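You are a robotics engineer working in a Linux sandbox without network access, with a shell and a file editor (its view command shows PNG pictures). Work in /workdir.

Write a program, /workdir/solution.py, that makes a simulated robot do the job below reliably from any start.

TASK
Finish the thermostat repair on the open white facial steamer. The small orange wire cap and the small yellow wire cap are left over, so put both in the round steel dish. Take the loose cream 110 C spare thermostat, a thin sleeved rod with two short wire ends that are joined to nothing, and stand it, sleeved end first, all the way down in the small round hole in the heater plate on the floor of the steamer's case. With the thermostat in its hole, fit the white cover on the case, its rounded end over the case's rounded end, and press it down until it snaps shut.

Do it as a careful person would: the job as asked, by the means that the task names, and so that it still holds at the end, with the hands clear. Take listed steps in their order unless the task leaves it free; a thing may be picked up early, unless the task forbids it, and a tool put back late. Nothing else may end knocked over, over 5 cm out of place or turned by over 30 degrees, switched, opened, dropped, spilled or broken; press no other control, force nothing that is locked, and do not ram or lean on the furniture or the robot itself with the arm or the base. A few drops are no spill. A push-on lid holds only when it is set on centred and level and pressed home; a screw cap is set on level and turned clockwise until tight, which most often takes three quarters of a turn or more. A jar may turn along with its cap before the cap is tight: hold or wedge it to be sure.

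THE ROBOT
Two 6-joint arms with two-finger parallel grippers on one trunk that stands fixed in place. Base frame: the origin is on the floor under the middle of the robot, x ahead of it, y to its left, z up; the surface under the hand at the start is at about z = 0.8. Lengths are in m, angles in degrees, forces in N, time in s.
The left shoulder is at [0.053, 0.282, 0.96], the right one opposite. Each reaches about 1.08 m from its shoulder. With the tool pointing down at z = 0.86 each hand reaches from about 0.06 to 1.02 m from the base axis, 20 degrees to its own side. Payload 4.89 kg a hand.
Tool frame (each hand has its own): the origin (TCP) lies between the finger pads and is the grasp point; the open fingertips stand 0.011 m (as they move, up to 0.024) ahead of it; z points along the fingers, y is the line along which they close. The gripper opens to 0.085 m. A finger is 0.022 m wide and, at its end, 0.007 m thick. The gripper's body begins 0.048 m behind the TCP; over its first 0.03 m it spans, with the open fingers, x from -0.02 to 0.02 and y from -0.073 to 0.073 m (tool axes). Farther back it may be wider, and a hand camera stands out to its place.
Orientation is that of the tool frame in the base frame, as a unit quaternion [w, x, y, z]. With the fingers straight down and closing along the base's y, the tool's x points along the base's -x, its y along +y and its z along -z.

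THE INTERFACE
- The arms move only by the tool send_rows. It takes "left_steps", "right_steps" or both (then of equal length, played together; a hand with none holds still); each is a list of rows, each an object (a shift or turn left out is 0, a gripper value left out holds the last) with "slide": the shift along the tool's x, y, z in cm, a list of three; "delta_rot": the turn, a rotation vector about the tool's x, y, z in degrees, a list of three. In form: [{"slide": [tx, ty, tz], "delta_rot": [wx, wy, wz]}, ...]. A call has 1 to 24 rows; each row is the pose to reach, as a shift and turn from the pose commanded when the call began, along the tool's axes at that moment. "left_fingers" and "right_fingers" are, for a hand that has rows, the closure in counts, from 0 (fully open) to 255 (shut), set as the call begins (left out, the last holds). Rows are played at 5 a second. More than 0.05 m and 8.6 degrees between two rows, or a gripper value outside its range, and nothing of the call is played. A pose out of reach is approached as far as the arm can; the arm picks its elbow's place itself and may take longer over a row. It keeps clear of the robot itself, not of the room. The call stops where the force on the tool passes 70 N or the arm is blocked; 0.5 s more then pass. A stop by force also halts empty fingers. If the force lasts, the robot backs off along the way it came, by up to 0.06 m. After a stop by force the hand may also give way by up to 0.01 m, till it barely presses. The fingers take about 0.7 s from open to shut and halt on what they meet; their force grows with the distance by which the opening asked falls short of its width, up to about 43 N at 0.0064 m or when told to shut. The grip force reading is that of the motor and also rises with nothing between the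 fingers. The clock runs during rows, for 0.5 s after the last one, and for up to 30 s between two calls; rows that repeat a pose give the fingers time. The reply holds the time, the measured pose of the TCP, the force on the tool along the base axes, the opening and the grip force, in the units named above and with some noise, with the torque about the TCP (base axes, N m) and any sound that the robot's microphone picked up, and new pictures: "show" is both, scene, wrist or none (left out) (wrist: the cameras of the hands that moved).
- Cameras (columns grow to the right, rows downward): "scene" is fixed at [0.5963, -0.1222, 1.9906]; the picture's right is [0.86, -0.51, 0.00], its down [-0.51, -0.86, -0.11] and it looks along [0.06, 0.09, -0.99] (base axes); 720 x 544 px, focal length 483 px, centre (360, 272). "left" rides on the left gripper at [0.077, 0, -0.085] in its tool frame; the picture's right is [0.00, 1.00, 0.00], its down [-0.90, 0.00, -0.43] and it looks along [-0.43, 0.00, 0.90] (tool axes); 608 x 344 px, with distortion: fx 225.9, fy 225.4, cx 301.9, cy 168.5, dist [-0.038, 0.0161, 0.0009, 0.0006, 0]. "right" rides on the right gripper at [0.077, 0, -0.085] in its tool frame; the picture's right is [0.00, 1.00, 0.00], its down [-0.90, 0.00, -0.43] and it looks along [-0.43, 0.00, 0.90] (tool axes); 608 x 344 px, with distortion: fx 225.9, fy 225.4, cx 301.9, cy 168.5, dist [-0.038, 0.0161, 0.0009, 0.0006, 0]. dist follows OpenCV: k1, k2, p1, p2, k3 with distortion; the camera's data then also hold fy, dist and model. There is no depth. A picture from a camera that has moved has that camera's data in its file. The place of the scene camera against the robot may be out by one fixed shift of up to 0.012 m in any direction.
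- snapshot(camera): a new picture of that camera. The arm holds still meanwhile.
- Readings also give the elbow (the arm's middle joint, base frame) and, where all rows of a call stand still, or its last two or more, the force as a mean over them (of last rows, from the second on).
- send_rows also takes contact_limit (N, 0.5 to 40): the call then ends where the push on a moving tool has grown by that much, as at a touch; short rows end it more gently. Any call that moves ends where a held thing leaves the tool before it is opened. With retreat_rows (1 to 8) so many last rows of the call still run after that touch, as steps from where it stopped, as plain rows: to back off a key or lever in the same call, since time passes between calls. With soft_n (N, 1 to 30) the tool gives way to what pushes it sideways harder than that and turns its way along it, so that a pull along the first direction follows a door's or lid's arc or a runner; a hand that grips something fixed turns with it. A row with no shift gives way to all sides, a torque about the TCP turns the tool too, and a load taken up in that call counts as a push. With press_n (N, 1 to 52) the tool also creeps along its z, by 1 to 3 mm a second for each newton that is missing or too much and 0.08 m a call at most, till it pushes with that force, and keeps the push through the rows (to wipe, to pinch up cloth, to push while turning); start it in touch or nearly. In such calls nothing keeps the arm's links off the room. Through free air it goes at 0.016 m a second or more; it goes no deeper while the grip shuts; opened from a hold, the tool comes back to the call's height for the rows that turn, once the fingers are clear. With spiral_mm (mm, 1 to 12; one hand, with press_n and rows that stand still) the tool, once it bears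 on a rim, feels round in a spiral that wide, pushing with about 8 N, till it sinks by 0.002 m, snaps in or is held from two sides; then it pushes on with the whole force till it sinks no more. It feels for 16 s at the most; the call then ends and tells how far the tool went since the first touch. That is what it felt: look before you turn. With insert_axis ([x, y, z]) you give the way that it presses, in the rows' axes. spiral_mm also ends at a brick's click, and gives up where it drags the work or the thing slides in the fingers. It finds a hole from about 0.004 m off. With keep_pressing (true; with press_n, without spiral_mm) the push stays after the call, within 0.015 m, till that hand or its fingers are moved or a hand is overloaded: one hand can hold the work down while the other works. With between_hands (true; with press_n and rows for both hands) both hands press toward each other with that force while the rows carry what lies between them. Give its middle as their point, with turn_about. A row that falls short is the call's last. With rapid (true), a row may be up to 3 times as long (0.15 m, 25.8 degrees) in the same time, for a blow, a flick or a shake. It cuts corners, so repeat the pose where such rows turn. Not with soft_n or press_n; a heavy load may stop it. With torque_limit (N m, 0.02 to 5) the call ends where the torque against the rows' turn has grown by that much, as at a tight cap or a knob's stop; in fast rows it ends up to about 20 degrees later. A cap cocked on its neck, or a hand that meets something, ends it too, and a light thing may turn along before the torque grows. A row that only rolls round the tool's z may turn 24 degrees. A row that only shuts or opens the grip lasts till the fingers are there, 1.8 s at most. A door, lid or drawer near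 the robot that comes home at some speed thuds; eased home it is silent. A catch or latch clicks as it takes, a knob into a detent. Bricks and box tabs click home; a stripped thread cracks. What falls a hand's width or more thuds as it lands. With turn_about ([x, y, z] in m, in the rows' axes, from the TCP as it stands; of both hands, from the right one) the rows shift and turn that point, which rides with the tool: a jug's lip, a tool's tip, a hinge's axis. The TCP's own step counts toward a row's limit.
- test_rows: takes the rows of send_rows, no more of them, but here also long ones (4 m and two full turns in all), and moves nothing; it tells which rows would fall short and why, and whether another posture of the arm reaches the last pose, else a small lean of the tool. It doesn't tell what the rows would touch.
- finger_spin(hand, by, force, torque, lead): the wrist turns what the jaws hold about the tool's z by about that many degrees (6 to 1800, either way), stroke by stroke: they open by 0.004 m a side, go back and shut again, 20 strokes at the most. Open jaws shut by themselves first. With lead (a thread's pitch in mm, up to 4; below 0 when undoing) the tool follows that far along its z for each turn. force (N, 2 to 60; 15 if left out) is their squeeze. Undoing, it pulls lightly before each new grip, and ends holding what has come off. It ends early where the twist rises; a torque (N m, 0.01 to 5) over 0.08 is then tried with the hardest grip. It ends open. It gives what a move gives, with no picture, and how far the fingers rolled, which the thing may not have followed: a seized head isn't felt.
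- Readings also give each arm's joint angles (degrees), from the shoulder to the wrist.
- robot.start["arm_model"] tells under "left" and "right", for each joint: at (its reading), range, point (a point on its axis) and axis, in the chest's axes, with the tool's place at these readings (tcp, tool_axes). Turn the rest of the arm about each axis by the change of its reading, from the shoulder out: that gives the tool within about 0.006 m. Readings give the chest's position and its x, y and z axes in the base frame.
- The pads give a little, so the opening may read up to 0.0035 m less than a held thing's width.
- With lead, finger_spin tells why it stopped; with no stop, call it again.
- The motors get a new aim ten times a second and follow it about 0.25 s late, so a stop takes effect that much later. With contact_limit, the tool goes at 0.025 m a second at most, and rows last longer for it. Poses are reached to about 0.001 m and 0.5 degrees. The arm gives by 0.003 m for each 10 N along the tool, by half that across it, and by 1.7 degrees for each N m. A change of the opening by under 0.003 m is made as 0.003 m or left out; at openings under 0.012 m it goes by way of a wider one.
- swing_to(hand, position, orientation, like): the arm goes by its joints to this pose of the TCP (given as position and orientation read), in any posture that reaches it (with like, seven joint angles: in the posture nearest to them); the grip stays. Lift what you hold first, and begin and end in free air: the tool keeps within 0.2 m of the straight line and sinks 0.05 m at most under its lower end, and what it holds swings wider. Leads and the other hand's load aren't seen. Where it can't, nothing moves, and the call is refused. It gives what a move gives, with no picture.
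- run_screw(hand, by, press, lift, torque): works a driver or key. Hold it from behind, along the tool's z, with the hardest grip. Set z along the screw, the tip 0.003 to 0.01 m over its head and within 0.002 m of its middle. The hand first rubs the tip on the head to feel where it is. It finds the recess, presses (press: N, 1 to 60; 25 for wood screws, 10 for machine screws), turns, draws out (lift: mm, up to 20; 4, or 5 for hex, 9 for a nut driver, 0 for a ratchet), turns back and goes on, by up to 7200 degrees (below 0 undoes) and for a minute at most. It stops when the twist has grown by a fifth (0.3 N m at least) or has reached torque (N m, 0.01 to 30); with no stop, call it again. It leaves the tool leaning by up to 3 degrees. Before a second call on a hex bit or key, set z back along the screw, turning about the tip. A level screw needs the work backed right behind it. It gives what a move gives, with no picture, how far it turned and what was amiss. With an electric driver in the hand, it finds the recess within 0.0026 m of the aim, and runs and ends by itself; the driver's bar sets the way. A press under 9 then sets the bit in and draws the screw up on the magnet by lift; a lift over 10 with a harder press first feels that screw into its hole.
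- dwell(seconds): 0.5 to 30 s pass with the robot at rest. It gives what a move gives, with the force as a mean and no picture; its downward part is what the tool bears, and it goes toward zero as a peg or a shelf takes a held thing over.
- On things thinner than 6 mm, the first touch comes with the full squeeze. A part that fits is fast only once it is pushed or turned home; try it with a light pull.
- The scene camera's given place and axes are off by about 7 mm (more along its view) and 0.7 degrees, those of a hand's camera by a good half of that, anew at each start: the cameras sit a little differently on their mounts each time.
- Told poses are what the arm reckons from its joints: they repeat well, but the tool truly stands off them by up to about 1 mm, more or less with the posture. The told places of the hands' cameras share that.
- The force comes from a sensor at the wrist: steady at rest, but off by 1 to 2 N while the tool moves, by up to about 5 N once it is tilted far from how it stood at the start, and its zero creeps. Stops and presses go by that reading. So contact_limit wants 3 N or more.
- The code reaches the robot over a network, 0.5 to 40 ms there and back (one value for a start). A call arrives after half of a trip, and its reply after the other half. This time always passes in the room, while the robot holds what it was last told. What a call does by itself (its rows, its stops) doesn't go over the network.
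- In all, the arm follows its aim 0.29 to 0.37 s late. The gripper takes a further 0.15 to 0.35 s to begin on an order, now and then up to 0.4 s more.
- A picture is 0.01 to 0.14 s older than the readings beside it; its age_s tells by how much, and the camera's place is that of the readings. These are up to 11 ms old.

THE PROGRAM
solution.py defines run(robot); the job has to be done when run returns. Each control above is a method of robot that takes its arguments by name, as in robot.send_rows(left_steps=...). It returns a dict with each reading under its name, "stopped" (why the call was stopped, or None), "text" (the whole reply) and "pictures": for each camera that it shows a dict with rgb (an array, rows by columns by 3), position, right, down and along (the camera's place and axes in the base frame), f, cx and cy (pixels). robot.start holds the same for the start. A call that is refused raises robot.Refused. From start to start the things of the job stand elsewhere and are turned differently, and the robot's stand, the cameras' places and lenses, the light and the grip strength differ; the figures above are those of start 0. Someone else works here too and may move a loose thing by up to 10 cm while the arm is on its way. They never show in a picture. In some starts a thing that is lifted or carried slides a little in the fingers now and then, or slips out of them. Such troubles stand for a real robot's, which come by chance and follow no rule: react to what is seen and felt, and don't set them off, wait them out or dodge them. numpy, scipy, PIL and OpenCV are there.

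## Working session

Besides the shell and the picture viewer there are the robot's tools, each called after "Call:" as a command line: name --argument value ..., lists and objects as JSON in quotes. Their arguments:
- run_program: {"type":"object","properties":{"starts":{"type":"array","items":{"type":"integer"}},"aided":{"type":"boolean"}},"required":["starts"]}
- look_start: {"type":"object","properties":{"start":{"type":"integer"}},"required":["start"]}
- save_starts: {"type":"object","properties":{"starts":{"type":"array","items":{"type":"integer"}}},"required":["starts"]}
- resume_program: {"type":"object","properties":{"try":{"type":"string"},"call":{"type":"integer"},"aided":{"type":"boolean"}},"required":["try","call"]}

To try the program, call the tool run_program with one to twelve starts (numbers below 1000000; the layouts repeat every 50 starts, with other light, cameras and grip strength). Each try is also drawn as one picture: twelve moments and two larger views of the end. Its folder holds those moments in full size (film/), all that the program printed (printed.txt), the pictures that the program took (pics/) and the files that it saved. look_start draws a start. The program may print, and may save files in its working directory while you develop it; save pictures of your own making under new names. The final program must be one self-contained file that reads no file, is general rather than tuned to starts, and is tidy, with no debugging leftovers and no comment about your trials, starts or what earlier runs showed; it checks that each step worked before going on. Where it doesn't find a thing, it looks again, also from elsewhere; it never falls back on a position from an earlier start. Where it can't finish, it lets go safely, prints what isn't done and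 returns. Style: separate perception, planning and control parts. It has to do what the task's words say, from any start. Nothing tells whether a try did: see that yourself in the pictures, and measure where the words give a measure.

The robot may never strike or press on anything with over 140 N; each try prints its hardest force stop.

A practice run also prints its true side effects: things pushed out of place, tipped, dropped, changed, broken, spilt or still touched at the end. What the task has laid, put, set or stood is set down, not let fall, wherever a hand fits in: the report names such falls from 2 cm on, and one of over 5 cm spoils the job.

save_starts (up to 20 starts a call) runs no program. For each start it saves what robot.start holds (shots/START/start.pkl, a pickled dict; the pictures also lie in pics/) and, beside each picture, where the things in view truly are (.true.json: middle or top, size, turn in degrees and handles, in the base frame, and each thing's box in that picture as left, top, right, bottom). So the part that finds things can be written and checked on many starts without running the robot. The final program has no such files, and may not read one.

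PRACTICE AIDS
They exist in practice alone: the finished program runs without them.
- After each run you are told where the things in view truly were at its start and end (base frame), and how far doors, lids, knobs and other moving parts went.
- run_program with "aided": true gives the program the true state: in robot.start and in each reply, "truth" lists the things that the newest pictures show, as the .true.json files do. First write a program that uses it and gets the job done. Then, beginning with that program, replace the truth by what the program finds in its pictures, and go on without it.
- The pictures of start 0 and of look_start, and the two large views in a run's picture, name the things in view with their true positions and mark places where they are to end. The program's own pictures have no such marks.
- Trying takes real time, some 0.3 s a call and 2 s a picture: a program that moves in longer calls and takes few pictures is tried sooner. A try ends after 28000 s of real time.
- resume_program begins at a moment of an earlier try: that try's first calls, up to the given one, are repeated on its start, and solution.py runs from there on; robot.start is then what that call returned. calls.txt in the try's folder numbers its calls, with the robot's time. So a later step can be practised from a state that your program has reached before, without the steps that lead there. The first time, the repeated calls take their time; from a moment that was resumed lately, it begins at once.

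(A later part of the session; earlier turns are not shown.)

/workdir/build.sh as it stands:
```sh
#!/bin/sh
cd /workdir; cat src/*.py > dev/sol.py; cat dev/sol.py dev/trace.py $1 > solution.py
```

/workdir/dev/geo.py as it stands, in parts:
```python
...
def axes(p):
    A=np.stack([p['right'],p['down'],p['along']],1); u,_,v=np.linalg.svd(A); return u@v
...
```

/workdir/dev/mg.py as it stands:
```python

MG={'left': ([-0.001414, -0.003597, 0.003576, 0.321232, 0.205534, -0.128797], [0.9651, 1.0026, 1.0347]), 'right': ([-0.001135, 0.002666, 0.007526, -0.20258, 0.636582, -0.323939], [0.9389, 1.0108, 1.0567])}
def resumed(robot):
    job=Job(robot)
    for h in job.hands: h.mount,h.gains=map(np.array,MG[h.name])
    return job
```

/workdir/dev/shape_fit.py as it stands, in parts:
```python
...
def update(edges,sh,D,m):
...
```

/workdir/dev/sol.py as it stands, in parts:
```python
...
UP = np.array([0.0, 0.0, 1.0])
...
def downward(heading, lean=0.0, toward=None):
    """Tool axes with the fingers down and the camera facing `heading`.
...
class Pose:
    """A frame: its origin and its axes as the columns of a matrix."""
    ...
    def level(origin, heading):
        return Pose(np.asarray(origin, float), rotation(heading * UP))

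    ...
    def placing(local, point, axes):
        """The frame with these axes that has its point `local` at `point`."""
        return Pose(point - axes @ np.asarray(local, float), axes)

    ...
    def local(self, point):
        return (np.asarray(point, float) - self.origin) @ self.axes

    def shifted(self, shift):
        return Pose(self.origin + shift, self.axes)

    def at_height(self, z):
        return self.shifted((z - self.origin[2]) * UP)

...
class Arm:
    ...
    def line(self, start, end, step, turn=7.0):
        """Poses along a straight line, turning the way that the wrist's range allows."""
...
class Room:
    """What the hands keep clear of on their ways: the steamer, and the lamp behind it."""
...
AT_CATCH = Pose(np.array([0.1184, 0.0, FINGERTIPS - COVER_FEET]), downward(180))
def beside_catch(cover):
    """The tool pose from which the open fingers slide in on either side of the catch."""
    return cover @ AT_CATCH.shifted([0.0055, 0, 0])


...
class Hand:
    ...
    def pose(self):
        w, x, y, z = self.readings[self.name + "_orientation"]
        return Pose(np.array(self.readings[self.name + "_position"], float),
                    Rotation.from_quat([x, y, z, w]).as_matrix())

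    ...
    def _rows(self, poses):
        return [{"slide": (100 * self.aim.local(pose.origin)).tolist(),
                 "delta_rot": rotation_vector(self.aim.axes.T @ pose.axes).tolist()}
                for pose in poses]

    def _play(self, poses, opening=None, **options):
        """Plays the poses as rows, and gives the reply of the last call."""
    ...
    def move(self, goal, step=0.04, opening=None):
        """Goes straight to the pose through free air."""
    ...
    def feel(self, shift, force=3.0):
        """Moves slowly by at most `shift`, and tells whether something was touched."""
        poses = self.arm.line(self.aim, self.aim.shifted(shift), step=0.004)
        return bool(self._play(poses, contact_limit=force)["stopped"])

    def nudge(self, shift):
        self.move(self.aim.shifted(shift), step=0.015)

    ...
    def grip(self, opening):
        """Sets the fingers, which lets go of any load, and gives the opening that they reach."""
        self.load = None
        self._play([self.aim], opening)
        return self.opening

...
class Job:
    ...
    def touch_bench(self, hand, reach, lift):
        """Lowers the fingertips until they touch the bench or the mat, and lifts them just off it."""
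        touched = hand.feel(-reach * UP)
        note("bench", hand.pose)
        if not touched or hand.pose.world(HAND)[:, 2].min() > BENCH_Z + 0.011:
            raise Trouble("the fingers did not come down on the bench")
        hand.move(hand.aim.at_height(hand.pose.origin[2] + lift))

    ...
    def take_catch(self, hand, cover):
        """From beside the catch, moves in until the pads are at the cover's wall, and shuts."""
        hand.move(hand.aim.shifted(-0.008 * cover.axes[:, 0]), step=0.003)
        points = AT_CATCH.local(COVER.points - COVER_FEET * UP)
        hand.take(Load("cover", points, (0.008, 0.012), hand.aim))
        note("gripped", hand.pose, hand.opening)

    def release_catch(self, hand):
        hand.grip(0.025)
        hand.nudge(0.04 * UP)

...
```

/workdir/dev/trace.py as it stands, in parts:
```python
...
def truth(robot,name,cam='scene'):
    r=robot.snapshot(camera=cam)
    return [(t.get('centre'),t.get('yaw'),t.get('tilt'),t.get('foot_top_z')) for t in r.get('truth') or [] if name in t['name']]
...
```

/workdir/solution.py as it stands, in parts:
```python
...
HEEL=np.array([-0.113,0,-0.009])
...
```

Call:
resume_program --try "021_start4" --call 211 --aided true

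```text
start 4: the program crashed; ended at 314 s after 36 calls; force stops 0; side effects: none; picture: runs/029_start4/film.png
truly, at the start (base frame, m): wire cap middle [0.894, 0.416, 0.81], turned 96.0 degrees; steel parts dish middle [0.341, 0.13, 0.821], turned 152.0 degrees; wire cap middle [0.902, 0.377, 0.81], turned 79.0 degrees; spare thermostat middle [0.401, -0.05, 0.804], turned 90.0 degrees; heater hole top [0.673, 0.11, 0.819], turned -90.0 degrees; facial steamer middle [0.645, 0.092, 0.875], turned -90.0 degrees; white switch lead middle [0.605, 0.163, 0.9]; steamer power switch middle [0.542, 0.131, 0.884], turned to -25.0 degrees (shut -25.0, open 25.0); red wire middle [0.646, 0.14, 0.884]; blue wire middle [0.661, 0.164, 0.871]; heat knob middle [0.546, 0.076, 0.889], turned to 35.0 degrees (shut -35.0, open 35.0); heater wire middle [0.663, 0.148, 0.857]; insulating tape middle [0.65, 0.435, 0.814], turned 50.0 degrees; thermostat lead middle [0.599, 0.12, 0.842]; red wire splice middle [0.655, 0.102, 0.882], turned 106.0 degrees; thermostat lead middle [0.614, 0.096, 0.861]
truly, at the end (base frame, m): wire cap middle [0.333, 0.115, 0.819], turned 64.0 degrees; steel parts dish middle [0.341, 0.13, 0.821], turned 152.0 degrees; wire cap middle [0.349, 0.145, 0.819], turned 64.0 degrees; spare thermostat middle [0.673, 0.109, 0.85], turned -169.0 degrees; heater hole top [0.673, 0.11, 0.819], turned -90.0 degrees; facial steamer middle [0.645, 0.092, 0.875], turned -90.0 degrees; work lamp switch middle [0.975, -0.41, 1.121], turned to 25.0 degrees (shut -25.0, open 25.0); soldering iron middle [0.975, -0.114, 0.898], turned 0.0 degrees; steamer cover middle [0.885, -0.255, 0.816], turned -79.0 degrees; soldering station dial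 middle [0.915, -0.12, 0.839], turned to 0.0 degrees (shut 0.0, open 270.0); steam nozzle middle [0.645, -0.15, 0.87], turned to 0.0 degrees (shut 0.0, open 90.0); soldering station middle [0.975, -0.12, 0.853], turned -90.0 degrees; soldering iron lead middle [1.001, -0.383, 0.813]; insulation offcut middle [0.595, -0.295, 0.802], turned 110.0 degrees; insulation offcut middle [0.55, -0.25, 0.802], turned 30.0 degrees; steamer cord middle [0.544, 0.591, 0.807]
truly, parts that move: steamer power switch turns from -25 (shut) to 25 (open) degrees: -25 at the start, -25 to -25 on the way, -25 at the end; heat knob turns from -35 (shut) to 35 (open) degrees: 35 at the start, 35 to 35 on the way, 35 at the end; soldering station dial turns from 0 (shut) to 270 (open) degrees: 0 at the start, 0 to 0 on the way, 0 at the end; steam nozzle turns from 0 (shut) to 90 (open) degrees: 0 at the start, 0 to 0 on the way, 0 at the end; work lamp switch turns from -25 (shut) to 25 (open) degrees: 25 at the start, 25 to 25 on the way, 25 at the end
[283 p-1] pitched 5 [120.2  -0.2 -15.2] 0.0100 58 [121.3  -0.8 -14.6]
[286 p-1]   up 0.0100 58 [121.3  -1.3 -14.7]
[291 p-1]   down 0.0100 0 [121.2  -0.9 -14.6]
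[302 p-1]    ! right stopped in row 5 (right hand): the held thing left the tool; the commanded pose is now the measured one None [0.835, -0.2208, 0.9126] h98.05 0.0000
[302 p-1] pitched 5 [120.5  -1.  -15.1] 0.0000 0 [120.5  -0.5  74.5]
[313 p-1] pitched 5 [120.9   0.3 -15.1] 0.0100 58 [121.4  -0.3 -15.1]
[314 p-1]    ! right stopped in row 4 (right hand): the held thing left the tool; the commanded pose is now the measured one thud [0.8361, -0.2395, 1.0642] h98.38 0.0000
Traceback (most recent call last):
  File "solution.py", line 1446, in run
    h.nudge(0.08*UP); t=tcover(robot)
    ~~~~~~~^^^^^^^^^
  File "solution.py", line 994, in nudge
    self.move(self.aim.shifted(shift), step=0.015)
    ~~~~~~~~~^^^^^^^^^^^^^^^^^^^^^^^^^^^^^^^^^^^^^
  File "solution.py", line 951, in move
    raise Trouble(f"the {self.name} hand was stopped: {reply['stopped']}")
<run_path>.Trouble: the right hand was stopped: stopped in row 4 (right hand): the held thing left the tool; the commanded pose is now the measured one
```

```bash
cd /workdir && cat runs/029_start4/printed.txt | cut -c1-200
```

```text
[283 p-1] pitched 5 [120.2  -0.2 -15.2] 0.0100 58 [121.3  -0.8 -14.6]
[286 p-1]   up 0.0100 58 [121.3  -1.3 -14.7]
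[291 p-1]   down 0.0100 0 [121.2  -0.9 -14.6]
[302 p-1]    ! right stopped in row 5 (right hand): the held thing left the tool; the commanded pose is now the measured one None [0.835, -0.2208, 0.9126] h98.05 0.0000
[302 p-1] pitched 5 [120.5  -1.  -15.1] 0.0000 0 [120.5  -0.5  74.5]
[313 p-1] pitched 5 [120.9   0.3 -15.1] 0.0100 58 [121.4  -0.3 -15.1]
[314 p-1]    ! right stopped in row 4 (right hand): the held thing left the tool; the commanded pose is now the measured one thud [0.8361, -0.2395, 1.0642] h98.38 0.0000
Traceback (most recent call last):
  File "solution.py", line 1446, in run
    h.nudge(0.08*UP); t=tcover(robot)
    ~~~~~~~^^^^^^^^^
  File "solution.py", line 994, in nudge
    self.move(self.aim.shifted(shift), step=0.015)
    ~~~~~~~~~^^^^^^^^^^^^^^^^^^^^^^^^^^^^^^^^^^^^^
  File "solution.py", line 951, in move
    raise Trouble(f"the {self.name} hand was stopped: {reply['stopped']}")
<run_path>.Trouble: the right hand was stopped: stopped in row 4 (right hand): the held thing left the tool; the commanded pose is now the measured one
```

```bash
cd /workdir && cat > dev/x.py <<'E'
_note=note
def note(tag,*a):
    if 'off' not in tag: _note(tag,*a)
def tape(robot,h):
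    for cam in ('right','scene'):
        t=[x for x in truth(robot,'tape',cam) if x[0][1]<-0.2]
        if t: return t[0]
def run(robot):
    job=resumed(robot); h=job.hands[1]
    h.move(h.aim.at_height(1.0),opening=0.085)
    c=np.array([0.665,-0.51,0.809])
    for k in range(6):
        h.move(Pose(c+[0,0,0.1],downward(0)),opening=0.085)
        t=tape(robot,h); c=np.array(t[0])
        h.move(Pose(c+[0,0,0.1],downward(0)))
        g=Pose(np.array([*c[:2],0.822]),downward(0)); h.move(g); h.grip(0.0)
        t=tape(robot,h); note('grip',h.opening,h.readings['right_grasp_force'],(h.pose.local(t[0])*1e3).round(0),t[1:3])
        for d in ([0,0,0.08],[0,0,0.1],[-0.1,0,0],[0.1,0,0],[0,0,-0.1],[0,0,-0.07]):
            r=h._play(h.arm.line(h.aim,h.aim.shifted(np.array(d)),0.02))
            t=tape(robot,h); note('  ',h.opening,t and (h.pose.local(t[0])*1e3).round(0),t and t[1:3])
            if r['stopped']: break
        else: h.feel(-0.02*UP)
        h.grip(0.085); h.nudge(0.05*UP)
E
./build.sh "dev/mg.py dev/x.py"
```

```text
(no output)
```

Call:
resume_program --try "021_start4" --call 211 --aided true

```text
start 4: the program ran to its end; ended at 393 s after 128 calls; force stops 0; side effects: none; picture: runs/030_start4/film.png
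truly, at the start (base frame, m): wire cap middle [0.894, 0.416, 0.81], turned 96.0 degrees; steel parts dish middle [0.341, 0.13, 0.821], turned 152.0 degrees; wire cap middle [0.902, 0.377, 0.81], turned 79.0 degrees; spare thermostat middle [0.401, -0.05, 0.804], turned 90.0 degrees; heater hole top [0.673, 0.11, 0.819], turned -90.0 degrees; facial steamer middle [0.645, 0.092, 0.875], turned -90.0 degrees; white switch lead middle [0.605, 0.163, 0.9]; steamer power switch middle [0.542, 0.131, 0.884], turned to -25.0 degrees (shut -25.0, open 25.0); red wire middle [0.646, 0.14, 0.884]; blue wire middle [0.661, 0.164, 0.871]; heat knob middle [0.546, 0.076, 0.889], turned to 35.0 degrees (shut -35.0, open 35.0); heater wire middle [0.663, 0.148, 0.857]; insulating tape middle [0.65, 0.435, 0.814], turned 50.0 degrees; thermostat lead middle [0.599, 0.12, 0.842]; red wire splice middle [0.655, 0.102, 0.882], turned 106.0 degrees; thermostat lead middle [0.614, 0.096, 0.861]
truly, at the end (base frame, m): wire cap middle [0.333, 0.115, 0.819], turned 64.0 degrees; steel parts dish middle [0.341, 0.13, 0.821], turned 152.0 degrees; wire cap middle [0.349, 0.145, 0.819], turned 64.0 degrees; heater hole top [0.673, 0.11, 0.819], turned -90.0 degrees; facial steamer middle [0.645, 0.092, 0.875], turned -90.0 degrees; insulating tape middle [0.667, -0.51, 0.809], turned -15.0 degrees; pliers middle [0.559, -0.418, 0.808], turned -15.0 degrees; safety glasses middle [0.848, -0.675, 0.822], turned -110.0 degrees; steamer cover middle [0.852, -0.328, 0.816], turned -82.0 degrees; steam nozzle middle [0.645, -0.15, 0.87], turned to 0.0 degrees (shut 0.0, open 90.0); soldering iron lead middle [1.0, -0.384, 0.813]; steamer cord middle [0.544, 0.591, 0.807]; work lamp switch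 middle [0.975, -0.41, 1.121], turned to 25.0 degrees (shut -25.0, open 25.0); blackened fuse middle [0.62, 0.57, 0.803], turned -11.0 degrees
truly, parts that move: steamer power switch turns from -25 (shut) to 25 (open) degrees: -25 at the start, -25 to -25 on the way, -25 at the end; heat knob turns from -35 (shut) to 35 (open) degrees: 35 at the start, 35 to 35 on the way, 35 at the end; soldering station dial turns from 0 (shut) to 270 (open) degrees: 0 at the start, 0 to 0 on the way, 0 at the end; steam nozzle turns from 0 (shut) to 90 (open) degrees: 0 at the start, 0 to 0 on the way, 0 at the end; work lamp switch turns from -25 (shut) to 25 (open) degrees: 25 at the start, 25 to 25 on the way, 25 at the end
[283 p-1] grip 0.0608 26.1000 [ 0. -0. 12.] (-20.0, 0)
[284 p-1]    0.0608 [ 0. -0. 13.] (-20.0, 0)
[286 p-1]    0.0608 [ 0. -0. 12.] (-20.0, 0)
[288 p-1]    0.0608 [ 1.  1. 12.] (-20.0, 0)
[289 p-1]    0.0608 [ 1.  0. 13.] (-20.0, 0)
[291 p-1]    0.0608 [ 0. -0. 13.] (-20.0, 0)
[292 p-1]    0.0608 [ 1. -0. 12.] (-20.0, 0)
[302 p-1] grip 0.0608 25.2000 [ 1.  0. 13.] (-20.0, 0)
[303 p-1]    0.0600 [ 0.  0. 13.] (-16.0, 0)
[305 p-1]    0.0600 [ 0.  0. 14.] (-16.0, 0)
[307 p-1]    0.0600 [ 0.  0. 14.] (-16.0, 0)
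[308 p-1]    0.0600 [ 1.  0. 13.] (-16.0, 0)
[310 p-1]    0.0600 [ 0. -1. 13.] (-16.0, 0)
[312 p-1]    0.0600 [ 0. -0. 13.] (-16.0, 0)
[321 p-1] grip 0.0600 25.3000 [ 0. -0. 11.] (-16.0, 0)
[323 p-1]    0.0600 [-1.  0. 12.] (-16.0, 0)
[324 p-1]    0.0600 [ 0. -0. 26.] (-15.0, 0)
[326 p-1]    0.0600 [ 0.  0. 26.] (-15.0, 0)
[328 p-1]    0.0600 [-0.  0. 26.] (-15.0, 0)
[329 p-1]    0.0600 [-0. -0. 26.] (-15.0, 0)
[331 p-1]    0.0600 [ 0.  0. 25.] (-15.0, 0)
[341 p-1] grip 0.0600 25.6000 [ 0.  0. 12.] (-15.0, 0)
[342 p-1]    0.0600 [-1. -0. 13.] (-15.0, 0)
[344 p-1]    0.0600 [-1.  0. 13.] (-15.0, 0)
[346 p-1]    0.0600 [ 0. -0. 13.] (-15.0, 0)
[347 p-1]    0.0600 [-1.  0. 13.] (-15.0, 0)
[349 p-1]    0.0600 [-0. -1. 13.] (-15.0, 0)
[350 p-1]    0.0600 [-0. -0. 12.] (-15.0, 0)
[360 p-1] grip 0.0600 25.9000 [ 0. -0. 12.] (-15.0, 0)
[362 p-1]    0.0600 [ 0. -0. 12.] (-15.0, 0)
[364 p-1]    0.0600 [ 1. -0. 12.] (-15.0, 0)
[365 p-1]    0.0600 [ 1.  0. 12.] (-15.0, 0)
[367 p-1]    0.0600 [ 0. -0. 12.] (-15.0, 0)
[368 p-1]    0.0600 [ 1.  0. 12.] (-15.0, 0)
[370 p-1]    0.0600 [ 0. -0. 12.] (-15.0, 0)
[380 p-1] grip 0.0600 25.7000 [ 0. -0. 12.] (-15.0, 0)
[381 p-1]    0.0600 [ 1.  0. 12.] (-15.0, 0)
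[383 p-1]    0.0600 [ 1.  0. 13.] (-15.0, 0)
[385 p-1]    0.0600 [ 1.  1. 13.] (-15.0, 0)
[386 p-1]    0.0600 [ 1.  0. 13.] (-15.0, 0)
[388 p-1]    0.0600 [ 1.  0. 18.] (-15.0, 0)
[389 p-1]    0.0600 [ 0. -0. 18.] (-15.0, 0)
```

```bash
cd /workdir && cat runs/030_start4/printed.txt | cut -c1-200
```

```text
[283 p-1] grip 0.0608 26.1000 [ 0. -0. 12.] (-20.0, 0)
[284 p-1]    0.0608 [ 0. -0. 13.] (-20.0, 0)
[286 p-1]    0.0608 [ 0. -0. 12.] (-20.0, 0)
[288 p-1]    0.0608 [ 1.  1. 12.] (-20.0, 0)
[289 p-1]    0.0608 [ 1.  0. 13.] (-20.0, 0)
[291 p-1]    0.0608 [ 0. -0. 13.] (-20.0, 0)
[292 p-1]    0.0608 [ 1. -0. 12.] (-20.0, 0)
[302 p-1] grip 0.0608 25.2000 [ 1.  0. 13.] (-20.0, 0)
[303 p-1]    0.0600 [ 0.  0. 13.] (-16.0, 0)
[305 p-1]    0.0600 [ 0.  0. 14.] (-16.0, 0)
[307 p-1]    0.0600 [ 0.  0. 14.] (-16.0, 0)
[308 p-1]    0.0600 [ 1.  0. 13.] (-16.0, 0)
[310 p-1]    0.0600 [ 0. -1. 13.] (-16.0, 0)
[312 p-1]    0.0600 [ 0. -0. 13.] (-16.0, 0)
[321 p-1] grip 0.0600 25.3000 [ 0. -0. 11.] (-16.0, 0)
[323 p-1]    0.0600 [-1.  0. 12.] (-16.0, 0)
[324 p-1]    0.0600 [ 0. -0. 26.] (-15.0, 0)
[326 p-1]    0.0600 [ 0.  0. 26.] (-15.0, 0)
[328 p-1]    0.0600 [-0.  0. 26.] (-15.0, 0)
[329 p-1]    0.0600 [-0. -0. 26.] (-15.0, 0)
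[331 p-1]    0.0600 [ 0.  0. 25.] (-15.0, 0)
[341 p-1] grip 0.0600 25.6000 [ 0.  0. 12.] (-15.0, 0)
[342 p-1]    0.0600 [-1. -0. 13.] (-15.0, 0)
[344 p-1]    0.0600 [-1.  0. 13.] (-15.0, 0)
[346 p-1]    0.0600 [ 0. -0. 13.] (-15.0, 0)
[347 p-1]    0.0600 [-1.  0. 13.] (-15.0, 0)
[349 p-1]    0.0600 [-0. -1. 13.] (-15.0, 0)
[350 p-1]    0.0600 [-0. -0. 12.] (-15.0, 0)
[360 p-1] grip 0.0600 25.9000 [ 0. -0. 12.] (-15.0, 0)
[362 p-1]    0.0600 [ 0. -0. 12.] (-15.0, 0)
[364 p-1]    0.0600 [ 1. -0. 12.] (-15.0, 0)
[365 p-1]    0.0600 [ 1.  0. 12.] (-15.0, 0)
[367 p-1]    0.0600 [ 0. -0. 12.] (-15.0, 0)
[368 p-1]    0.0600 [ 1.  0. 12.] (-15.0, 0)
[370 p-1]    0.0600 [ 0. -0. 12.] (-15.0, 0)
[380 p-1] grip 0.0600 25.7000 [ 0. -0. 12.] (-15.0, 0)
[381 p-1]    0.0600 [ 1.  0. 12.] (-15.0, 0)
[383 p-1]    0.0600 [ 1.  0. 13.] (-15.0, 0)
[385 p-1]    0.0600 [ 1.  1. 13.] (-15.0, 0)
[386 p-1]    0.0600 [ 1.  0. 13.] (-15.0, 0)
[388 p-1]    0.0600 [ 1.  0. 18.] (-15.0, 0)
[389 p-1]    0.0600 [ 0. -0. 18.] (-15.0, 0)
```

```bash
cd /workdir
cat > dev/x.py <<'E'
def run(robot):
    r=robot.send_rows(left_steps=[{}]*4,right_steps=[{}]*4,left_fingers=255,right_fingers=255)
    print('GRIP',r['left_grasp_force'],r['right_grasp_force'],r['left_gripper_width'])
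E
./build.sh dev/x.py
```

```text
(no output)
```

Call:
run_program --starts '[0,4,26,48,1,2]' --aided true

```text
start 0: the program ran to its end; ended at 2 s after 1 calls; force stops 0; side effects: none; picture: runs/031_start0/film.png
truly, at the start (base frame, m): wire cap middle [0.894, 0.316, 0.81], turned 96.0 degrees; steel parts dish middle [0.394, 0.026, 0.821], turned -82.0 degrees; wire cap middle [0.902, 0.277, 0.81], turned 79.0 degrees; spare thermostat middle [0.401, -0.15, 0.804], turned 90.0 degrees; heater hole top [0.673, 0.01, 0.819], turned -90.0 degrees; facial steamer middle [0.645, -0.008, 0.875], turned -90.0 degrees; steam nozzle middle [0.645, -0.25, 0.87], turned to 0.0 degrees (shut 0.0, open 90.0); heat knob middle [0.545, -0.024, 0.889], turned to 35.0 degrees (shut -35.0, open 35.0); white lamp lead middle [0.619, 0.076, 0.881]; steamer power switch middle [0.542, 0.031, 0.884], turned to -25.0 degrees (shut -25.0, open 25.0); insulating tape middle [0.65, 0.335, 0.814], turned 50.0 degrees; wired thermostat middle [0.596, -0.032, 0.844], turned 177.0 degrees; blue wire middle [0.661, 0.064, 0.871]; brown wire middle [0.619, 0.055, 0.851]; red wire middle [0.646, 0.04, 0.884]; thermostat lead middle [0.614, -0.004, 0.861]
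truly, at the end (base frame, m): wire cap middle [0.894, 0.316, 0.81], turned 96.0 degrees; steel parts dish middle [0.394, 0.026, 0.821], turned -82.0 degrees; wire cap middle [0.902, 0.277, 0.81], turned 79.0 degrees; spare thermostat middle [0.401, -0.15, 0.804], turned 90.0 degrees; heater hole top [0.673, 0.01, 0.819], turned -90.0 degrees; facial steamer middle [0.645, -0.008, 0.875], turned -90.0 degrees; steam nozzle middle [0.645, -0.25, 0.87], turned to 0.0 degrees (shut 0.0, open 90.0); heat knob middle [0.545, -0.024, 0.889], turned to 35.0 degrees (shut -35.0, open 35.0); white lamp lead middle [0.619, 0.076, 0.881]; steamer power switch middle [0.542, 0.031, 0.884], turned to -25.0 degrees (shut -25.0, open 25.0); insulating tape middle [0.65, 0.335, 0.814], turned 50.0 degrees; wired thermostat middle [0.596, -0.032, 0.844], turned 177.0 degrees; blue wire middle [0.661, 0.064, 0.871]; brown wire middle [0.619, 0.055, 0.851]; red wire middle [0.646, 0.04, 0.884]; thermostat lead middle [0.614, -0.004, 0.861]
truly, parts that move: steam nozzle turns from 0 (shut) to 90 (open) degrees: 0 at the start, 0 to 0 on the way, 0 at the end; heat knob turns from -35 (shut) to 35 (open) degrees: 35 at the start, 35 to 35 on the way, 35 at the end; steamer power switch turns from -25 (shut) to 25 (open) degrees: -25 at the start, -25 to -25 on the way, -25 at the end
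GRIP 33.8 32.5 0.0

start 4: the program ran to its end; ended at 3 s after 1 calls; force stops 0; side effects: none; picture: runs/031_start4/film.png
truly, at the start (base frame, m): wire cap middle [0.894, 0.416, 0.81], turned 96.0 degrees; steel parts dish middle [0.341, 0.13, 0.821], turned 152.0 degrees; wire cap middle [0.902, 0.377, 0.81], turned 79.0 degrees; spare thermostat middle [0.401, -0.05, 0.804], turned 90.0 degrees; heater hole top [0.673, 0.11, 0.819], turned -90.0 degrees; facial steamer middle [0.645, 0.092, 0.875], turned -90.0 degrees; white switch lead middle [0.605, 0.163, 0.9]; steamer power switch middle [0.542, 0.131, 0.884], turned to -25.0 degrees (shut -25.0, open 25.0); red wire middle [0.646, 0.14, 0.884]; blue wire middle [0.661, 0.164, 0.871]; heat knob middle [0.546, 0.076, 0.889], turned to 35.0 degrees (shut -35.0, open 35.0); heater wire middle [0.663, 0.148, 0.857]; insulating tape middle [0.65, 0.435, 0.814], turned 50.0 degrees; thermostat lead middle [0.599, 0.12, 0.842]; red wire splice middle [0.655, 0.102, 0.882], turned 106.0 degrees; thermostat lead middle [0.614, 0.096, 0.861]
truly, at the end (base frame, m): wire cap middle [0.894, 0.416, 0.81], turned 96.0 degrees; steel parts dish middle [0.341, 0.13, 0.821], turned 152.0 degrees; wire cap middle [0.902, 0.377, 0.81], turned 79.0 degrees; spare thermostat middle [0.401, -0.05, 0.804], turned 90.0 degrees; heater hole top [0.673, 0.11, 0.819], turned -90.0 degrees; facial steamer middle [0.645, 0.092, 0.875], turned -90.0 degrees; white switch lead middle [0.605, 0.163, 0.9]; steamer power switch middle [0.542, 0.131, 0.884], turned to -25.0 degrees (shut -25.0, open 25.0); red wire middle [0.646, 0.14, 0.884]; blue wire middle [0.661, 0.164, 0.871]; heat knob middle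 [0.546, 0.076, 0.889], turned to 35.0 degrees (shut -35.0, open 35.0); heater wire middle [0.663, 0.148, 0.857]; insulating tape middle [0.65, 0.435, 0.814], turned 50.0 degrees; thermostat lead middle [0.599, 0.12, 0.842]; red wire splice middle [0.655, 0.102, 0.882], turned 106.0 degrees; thermostat lead middle [0.614, 0.096, 0.861]
truly, parts that move: steamer power switch turns from -25 (shut) to 25 (open) degrees: -25 at the start, -25 to -25 on the way, -25 at the end; heat knob turns from -35 (shut) to 35 (open) degrees: 35 at the start, 35 to 35 on the way, 35 at the end
GRIP 20.7 20.6 0.0

start 26: the program ran to its end; ended at 2 s after 1 calls; force stops 0; side effects: none; picture: runs/031_start26/film.png
truly, at the start (base frame, m): wire cap middle [0.894, 0.266, 0.81], turned 96.0 degrees; steel parts dish middle [0.27, 0.225, 0.821], turned -167.0 degrees; wire cap middle [0.902, 0.227, 0.81], turned 79.0 degrees; spare thermostat middle [0.401, -0.2, 0.804], turned 90.0 degrees; heater hole top [0.673, -0.04, 0.819], turned -90.0 degrees; facial steamer middle [0.645, -0.058, 0.875], turned -90.0 degrees; heat knob middle [0.545, -0.074, 0.889], turned to 35.0 degrees (shut -35.0, open 35.0); arm set screw middle [0.641, -0.092, 0.886], turned to 0.0 degrees (shut 0.0, open 540.0); insulating tape middle [0.65, 0.285, 0.814], turned 50.0 degrees; steam nozzle middle [0.645, -0.3, 0.87], turned to 0.0 degrees (shut 0.0, open 90.0); steamer power switch middle [0.542, -0.019, 0.884], turned to -25.0 degrees (shut -25.0, open 25.0); wired thermostat middle [0.596, -0.082, 0.844], turned 177.0 degrees; thermostat lead middle [0.614, -0.054, 0.861]; red wire splice middle [0.655, -0.048, 0.882], turned 106.0 degrees; steamer cord middle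 [0.543, 0.441, 0.807]; blackened fuse middle [0.62, 0.42, 0.803], turned -11.0 degrees
truly, at the end (base frame, m): wire cap middle [0.894, 0.266, 0.81], turned 96.0 degrees; steel parts dish middle [0.27, 0.225, 0.821], turned -167.0 degrees; wire cap middle [0.902, 0.227, 0.81], turned 79.0 degrees; spare thermostat middle [0.401, -0.2, 0.804], turned 90.0 degrees; heater hole top [0.673, -0.04, 0.819], turned -90.0 degrees; facial steamer middle [0.645, -0.058, 0.875], turned -90.0 degrees; heat knob middle [0.545, -0.074, 0.889], turned to 35.0 degrees (shut -35.0, open 35.0); arm set screw middle [0.641, -0.092, 0.886], turned to 0.0 degrees (shut 0.0, open 540.0); insulating tape middle [0.65, 0.285, 0.814], turned 50.0 degrees; steam nozzle middle [0.645, -0.3, 0.87], turned to 0.0 degrees (shut 0.0, open 90.0); steamer power switch middle [0.542, -0.019, 0.884], turned to -25.0 degrees (shut -25.0, open 25.0); wired thermostat middle [0.596, -0.082, 0.844], turned 177.0 degrees; thermostat lead middle [0.614, -0.054, 0.861]; red wire splice middle [0.655, -0.048, 0.882], turned 106.0 degrees; steamer cord middle [0.543, 0.441, 0.807]; blackened fuse middle [0.62, 0.42, 0.803], turned -11.0 degrees
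truly, parts that move: heat knob turns from -35 (shut) to 35 (open) degrees: 35 at the start, 35 to 35 on the way, 35 at the end; arm set screw turns from 0 (shut) to 540 (open) degrees: 0 at the start, 0 to 0 on the way, 0 at the end; steam nozzle turns from 0 (shut) to 90 (open) degrees: 0 at the start, 0 to 0 on the way, 0 at the end; steamer power switch turns from -25 (shut) to 25 (open) degrees: -25 at the start, -25 to -25 on the way, -25 at the end
GRIP 33.6 23.3 0.0

start 48: the program ran to its end; ended at 2 s after 1 calls; force stops 0; side effects: none; picture: runs/031_start48/film.png
truly, at the start (base frame, m): wire cap middle [0.944, 0.266, 0.81], turned 96.0 degrees; steel parts dish middle [0.424, 0.23, 0.821], turned 89.0 degrees; wire cap middle [0.952, 0.227, 0.81], turned 79.0 degrees; spare thermostat middle [0.451, -0.2, 0.804], turned 90.0 degrees; facial steamer middle [0.695, -0.058, 0.875], turned -90.0 degrees; steam nozzle middle [0.695, -0.3, 0.87], turned to 0.0 degrees (shut 0.0, open 90.0); white switch lead middle [0.655, 0.013, 0.9]; steamer power switch middle [0.592, -0.019, 0.884], turned to -25.0 degrees (shut -25.0, open 25.0); white lamp lead middle [0.669, 0.026, 0.881]; red wire middle [0.696, -0.01, 0.884]; heat knob middle [0.595, -0.074, 0.889], turned to 35.0 degrees (shut -35.0, open 35.0); blue wire middle [0.711, 0.014, 0.871]; brown wire middle [0.669, 0.005, 0.851]; red wire splice middle [0.705, -0.048, 0.882], turned 106.0 degrees; heater wire middle [0.712, -0.002, 0.857]; thermostat lead middle [0.649, -0.03, 0.842]
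truly, at the end (base frame, m): wire cap middle [0.944, 0.266, 0.81], turned 96.0 degrees; steel parts dish middle [0.424, 0.23, 0.821], turned 89.0 degrees; wire cap middle [0.952, 0.227, 0.81], turned 79.0 degrees; spare thermostat middle [0.451, -0.2, 0.804], turned 90.0 degrees; facial steamer middle [0.695, -0.058, 0.875], turned -90.0 degrees; steam nozzle middle [0.695, -0.3, 0.87], turned to 0.0 degrees (shut 0.0, open 90.0); white switch lead middle [0.655, 0.013, 0.9]; steamer power switch middle [0.592, -0.019, 0.884], turned to -25.0 degrees (shut -25.0, open 25.0); white lamp lead middle [0.669, 0.026, 0.881]; red wire middle [0.696, -0.01, 0.884]; heat knob middle [0.595, -0.074, 0.889], turned to 35.0 degrees (shut -35.0, open 35.0); blue wire middle [0.711, 0.014, 0.871]; brown wire middle [0.669, 0.005, 0.851]; red wire splice middle [0.705, -0.048, 0.882], turned 106.0 degrees; heater wire middle [0.712, -0.002, 0.857]; thermostat lead middle [0.649, -0.03, 0.842]
truly, parts that move: steam nozzle turns from 0 (shut) to 90 (open) degrees: 0 at the start, 0 to 0 on the way, 0 at the end; steamer power switch turns from -25 (shut) to 25 (open) degrees: -25 at the start, -25 to -25 on the way, -25 at the end; heat knob turns from -35 (shut) to 35 (open) degrees: 35 at the start, 35 to 35 on the way, 35 at the end
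GRIP 26.6 19.7 0.0

start 1: the program ran to its end; ended at 3 s after 1 calls; force stops 0; side effects: none; picture: runs/031_start1/film.png
truly, at the start (base frame, m): wire cap middle [0.894, 0.316, 0.81], turned 96.0 degrees; steel parts dish middle [0.292, 0.234, 0.821], turned -7.0 degrees; wire cap middle [0.902, 0.277, 0.81], turned 79.0 degrees; spare thermostat middle [0.401, -0.15, 0.804], turned 90.0 degrees; heater hole top [0.673, 0.01, 0.819], turned -90.0 degrees; facial steamer middle [0.645, -0.008, 0.875], turned -90.0 degrees; steam nozzle middle [0.645, -0.25, 0.87], turned to 0.0 degrees (shut 0.0, open 90.0); heat knob middle [0.545, -0.024, 0.889], turned to 35.0 degrees (shut -35.0, open 35.0); wired thermostat middle [0.596, -0.032, 0.844], turned 177.0 degrees; steamer power switch middle [0.542, 0.031, 0.884], turned to -25.0 degrees (shut -25.0, open 25.0); thermostat lead middle [0.614, -0.004, 0.861]; red wire splice middle [0.655, 0.002, 0.882], turned 106.0 degrees; red wire middle [0.646, 0.04, 0.884]; thermostat lead middle [0.599, 0.02, 0.842]; brown wire splice middle [0.619, 0.015, 0.842], turned 16.0 degrees; fuse test button middle [0.594, 0.68, 0.831], slid to -0.0 (shut 0.0, open 0.002)
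truly, at the end (base frame, m): wire cap middle [0.894, 0.316, 0.81], turned 96.0 degrees; steel parts dish middle [0.292, 0.234, 0.821], turned -7.0 degrees; wire cap middle [0.902, 0.277, 0.81], turned 79.0 degrees; spare thermostat middle [0.401, -0.15, 0.804], turned 90.0 degrees; heater hole top [0.673, 0.01, 0.819], turned -90.0 degrees; facial steamer middle [0.645, -0.008, 0.875], turned -90.0 degrees; steam nozzle middle [0.645, -0.25, 0.87], turned to 0.0 degrees (shut 0.0, open 90.0); heat knob middle [0.545, -0.024, 0.889], turned to 35.0 degrees (shut -35.0, open 35.0); wired thermostat middle [0.596, -0.032, 0.844], turned 177.0 degrees; steamer power switch middle [0.542, 0.031, 0.884], turned to -25.0 degrees (shut -25.0, open 25.0); thermostat lead middle [0.614, -0.004, 0.861]; red wire splice middle [0.655, 0.002, 0.882], turned 106.0 degrees; red wire middle [0.646, 0.04, 0.884]; thermostat lead middle [0.599, 0.02, 0.842]; brown wire splice middle [0.619, 0.015, 0.842], turned 16.0 degrees; fuse test button middle [0.594, 0.68, 0.831], slid to -0.0 (shut 0.0, open 0.002)
truly, parts that move: steam nozzle turns from 0 (shut) to 90 (open) degrees: 0 at the start, 0 to 0 on the way, 0 at the end; heat knob turns from -35 (shut) to 35 (open) degrees: 35 at the start, 35 to 35 on the way, 35 at the end; steamer power switch turns from -25 (shut) to 25 (open) degrees: -25 at the start, -25 to -25 on the way, -25 at the end; fuse test button slides from 0 (shut) to 2 (open) mm: -0 at the start, -0 to -0 on the way, -0 at the end
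GRIP 28.9 26.0 0.0

start 2: the program ran to its end; ended at 3 s after 1 calls; force stops 0; side effects: none; picture: runs/031_start2/film.png
truly, at the start (base frame, m): wire cap middle [0.894, 0.316, 0.81], turned 96.0 degrees; steel parts dish middle [0.349, 0.051, 0.821], turned 96.0 degrees; wire cap middle [0.902, 0.277, 0.81], turned 79.0 degrees; spare thermostat middle [0.401, -0.15, 0.804], turned 90.0 degrees; heater hole top [0.673, 0.01, 0.819], turned -90.0 degrees; facial steamer middle [0.645, -0.008, 0.875], turned -90.0 degrees; steam nozzle middle [0.645, -0.25, 0.87], turned to 0.0 degrees (shut 0.0, open 90.0); white switch lead middle [0.605, 0.063, 0.9]; white lamp lead middle [0.619, 0.076, 0.881]; arm set screw middle [0.641, -0.042, 0.886], turned to 0.0 degrees (shut 0.0, open 540.0); steamer power switch middle [0.542, 0.031, 0.884], turned to -25.0 degrees (shut -25.0, open 25.0); front strap screw middle [0.621, -0.048, 0.86], turned to 0.0 degrees (shut 0.0, open 540.0); insulation offcut middle [0.55, -0.35, 0.802], turned 30.0 degrees; red wire middle [0.646, 0.04, 0.884]; insulation offcut middle [0.595, -0.395, 0.802], turned 110.0 degrees; blue wire middle [0.661, 0.064, 0.871]
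truly, at the end (base frame, m): wire cap middle [0.894, 0.316, 0.81], turned 96.0 degrees; steel parts dish middle [0.349, 0.051, 0.821], turned 96.0 degrees; wire cap middle [0.902, 0.277, 0.81], turned 79.0 degrees; spare thermostat middle [0.401, -0.15, 0.804], turned 90.0 degrees; heater hole top [0.673, 0.01, 0.819], turned -90.0 degrees; facial steamer middle [0.645, -0.008, 0.875], turned -90.0 degrees; steam nozzle middle [0.645, -0.25, 0.87], turned to 0.0 degrees (shut 0.0, open 90.0); white switch lead middle [0.605, 0.063, 0.9]; white lamp lead middle [0.619, 0.076, 0.881]; arm set screw middle [0.641, -0.042, 0.886], turned to 0.0 degrees (shut 0.0, open 540.0); steamer power switch middle [0.542, 0.031, 0.884], turned to -25.0 degrees (shut -25.0, open 25.0); front strap screw middle [0.621, -0.048, 0.86], turned to 0.0 degrees (shut 0.0, open 540.0); insulation offcut middle [0.55, -0.35, 0.802], turned 30.0 degrees; red wire middle [0.646, 0.04, 0.884]; insulation offcut middle [0.595, -0.395, 0.802], turned 110.0 degrees; blue wire middle [0.661, 0.064, 0.871]
truly, parts that move: steam nozzle turns from 0 (shut) to 90 (open) degrees: 0 at the start, 0 to 0 on the way, 0 at the end; arm set screw turns from 0 (shut) to 540 (open) degrees: 0 at the start, 0 to 0 on the way, 0 at the end; steamer power switch turns from -25 (shut) to 25 (open) degrees: -25 at the start, -25 to -25 on the way, -25 at the end; front strap screw turns from 0 (shut) to 540 (open) degrees: 0 at the start, 0 to 0 on the way, 0 at the end
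GRIP 27.3 19.5 0.0
```

```bash
cd /workdir
cat > dev/x.py <<'E'
_note=note
def note(tag,*a):
    if 'off' not in tag: _note(tag,*a)
def tcover(robot):
    t=truth(robot,'cover') or truth(robot,'cover','right') or truth(robot,'cover','left')
    return t[0] if t else None
def tpose(robot):
    t=tcover(robot); return Pose.level([*t[0][:2],0.809],t[1]+180)@Pose.level([0.0049,0,0],0)
def both(robot,L,R,pl,pr,**k):
    r=robot.send_rows(left_steps=L._rows(pl),right_steps=R._rows(pr),**k)
    L.readings.update(r); L.aim=pl[-1]; R.aim=pr[-1]
    return r
def run(robot):
    job=resumed(robot); L,R=job.hands
    job.room=Room(Pose.level([0.6458,0.0934,0.945],90.12)); room=job.room
    cover=tpose(robot)
    R.move(beside_catch(cover).shifted(0.02*UP),opening=0.018)
    job.touch_bench(R,0.04,0.0005)
    job.take_catch(R,cover)
    stage=Pose.level([0.6458+0.165,0.0934-0.265,0.809],92)
    g=(stage@AT_CATCH).at_height(R.aim.origin[2]+0.002)
    R.move(g,step=0.012); note('dragged',stage,tpose(robot),R.opening)
    job.release_catch(R)
    cover=tpose(robot)
    lean=30
    rear=Pose.placing([0.011,0,0.021],[-0.1085,0,0.003],downward(180,-lean))
    nose=Pose.placing([0.011,0,0.022],[0.105,0,0.003],downward(0,-lean))
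    note('local',rear,nose,rear.axes[:,2],nose.axes[:,2])
    R.move(R.aim.at_height(0.90))
    gr=cover@rear.shifted([-0.012,0,0]); gl=cover@nose.shifted([0.014,0,0])
    R.move(gr.at_height(0.90),opening=0.05); R.move(gr.shifted(0.015*UP)); R.feel(-0.03*UP); note('R',R.pose,gr,R.readings['right_joint angles'],R.readings['right_ft_force'])
    R.move(R.aim.at_height(R.pose.origin[2]+0.001))
    L.move(gl.at_height(1.03).shifted([0,0.1,0]),opening=0.04); L.move(gl.at_height(0.9)); L.move(gl.shifted(0.015*UP)); L.feel(-0.03*UP); note('L',L.pose,gl,L.readings['left_joint angles'],L.readings['left_ft_force'])
    L.move(L.aim.at_height(L.pose.origin[2]+0.001))
    robot.snapshot(camera='left'); robot.snapshot(camera='right')
E
./build.sh "dev/mg.py dev/x.py"
```

```text
(no output)
```

Call:
resume_program --try "021_start4" --call 211 --aided true

```text
start 4: the program ran to its end; ended at 303 s after 23 calls; force stops 0; side effects: none; picture: runs/032_start4/film.png
truly, at the start (base frame, m): wire cap middle [0.894, 0.416, 0.81], turned 96.0 degrees; steel parts dish middle [0.341, 0.13, 0.821], turned 152.0 degrees; wire cap middle [0.902, 0.377, 0.81], turned 79.0 degrees; spare thermostat middle [0.401, -0.05, 0.804], turned 90.0 degrees; heater hole top [0.673, 0.11, 0.819], turned -90.0 degrees; facial steamer middle [0.645, 0.092, 0.875], turned -90.0 degrees; white switch lead middle [0.605, 0.163, 0.9]; steamer power switch middle [0.542, 0.131, 0.884], turned to -25.0 degrees (shut -25.0, open 25.0); red wire middle [0.646, 0.14, 0.884]; blue wire middle [0.661, 0.164, 0.871]; heat knob middle [0.546, 0.076, 0.889], turned to 35.0 degrees (shut -35.0, open 35.0); heater wire middle [0.663, 0.148, 0.857]; insulating tape middle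 [0.65, 0.435, 0.814], turned 50.0 degrees; thermostat lead middle [0.599, 0.12, 0.842]; red wire splice middle [0.655, 0.102, 0.882], turned 106.0 degrees; thermostat lead middle [0.614, 0.096, 0.861]
truly, at the end (base frame, m): steel parts dish middle [0.341, 0.13, 0.821], turned 152.0 degrees; heater hole top [0.673, 0.11, 0.819], turned -90.0 degrees; facial steamer middle [0.645, 0.092, 0.875], turned -90.0 degrees; bit screwdriver middle [0.829, 0.07, 0.817], turned 104.0 degrees; steamer cover middle [0.811, -0.174, 0.816], turned -88.0 degrees; soldering station dial middle [0.915, -0.12, 0.839], turned to 0.0 degrees (shut 0.0, open 270.0); soldering station middle [0.975, -0.12, 0.853], turned -90.0 degrees; soldering iron lead middle [1.0, -0.384, 0.813]; steam nozzle middle [0.645, -0.15, 0.87], turned to 0.0 degrees (shut 0.0, open 90.0); red wire splice middle [0.656, 0.1, 0.882], turned 106.0 degrees; soldering iron middle [0.975, -0.114, 0.898], turned 0.0 degrees; soldering station cord middle [1.011, 0.068, 0.811]; thermostat lead middle [0.615, 0.094, 0.861]; wired thermostat middle [0.597, 0.066, 0.844], turned 177.0 degrees; brown wire splice middle [0.62, 0.114, 0.842], turned 18.0 degrees; red wire middle [0.647, 0.14, 0.884]
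truly, parts that move: steamer power switch turns from -25 (shut) to 25 (open) degrees: -25 at the start, -25 to -25 on the way, -25 at the end; heat knob turns from -35 (shut) to 35 (open) degrees: 35 at the start, 35 to 35 on the way, 35 at the end; soldering station dial turns from 0 (shut) to 270 (open) degrees: 0 at the start, 0 to 0 on the way, 0 at the end; steam nozzle turns from 0 (shut) to 90 (open) degrees: 0 at the start, 0 to 0 on the way, 0 at the end; work lamp switch turns from -25 (shut) to 25 (open) degrees: 25 at the start, 25 to 25 on the way, 25 at the end
[276 p-1] bench [0.8341, -0.2006, 0.8248] h98.28
[280 p-1] gripped [0.8359, -0.2087, 0.8249] h97.87 0.0100
[284 p-1] dragged [0.8108, -0.1716, 0.809] h92.00 [0.8108, -0.1691, 0.809] h92.00 0.0100
[286 p-1] local [-0.1285, 0.0, 0.0157] h-0.00 [0.1255, 0.0, 0.0166] h180.00 [ 0.5   -0.    -0.866] [-0.5   -0.    -0.866]
[292 p-1] R [0.8164, -0.3098, 0.8241] h92.04 [0.8157, -0.3095, 0.8247] h92.00 [-11.0, 47.5, 0.0, 73.2, 113.0, 60.7, 74.9] [-0.2, 0.4, 1.4]
[302 p-1] L [0.8053, -0.0293, 0.8246] h-87.77 [0.806, -0.0297, 0.8256] h-88.00 [14.4, 56.0, 0.0, 61.2, 126.4, 61.4, 108.9] [-0.9, 0.4, 2.1]
```

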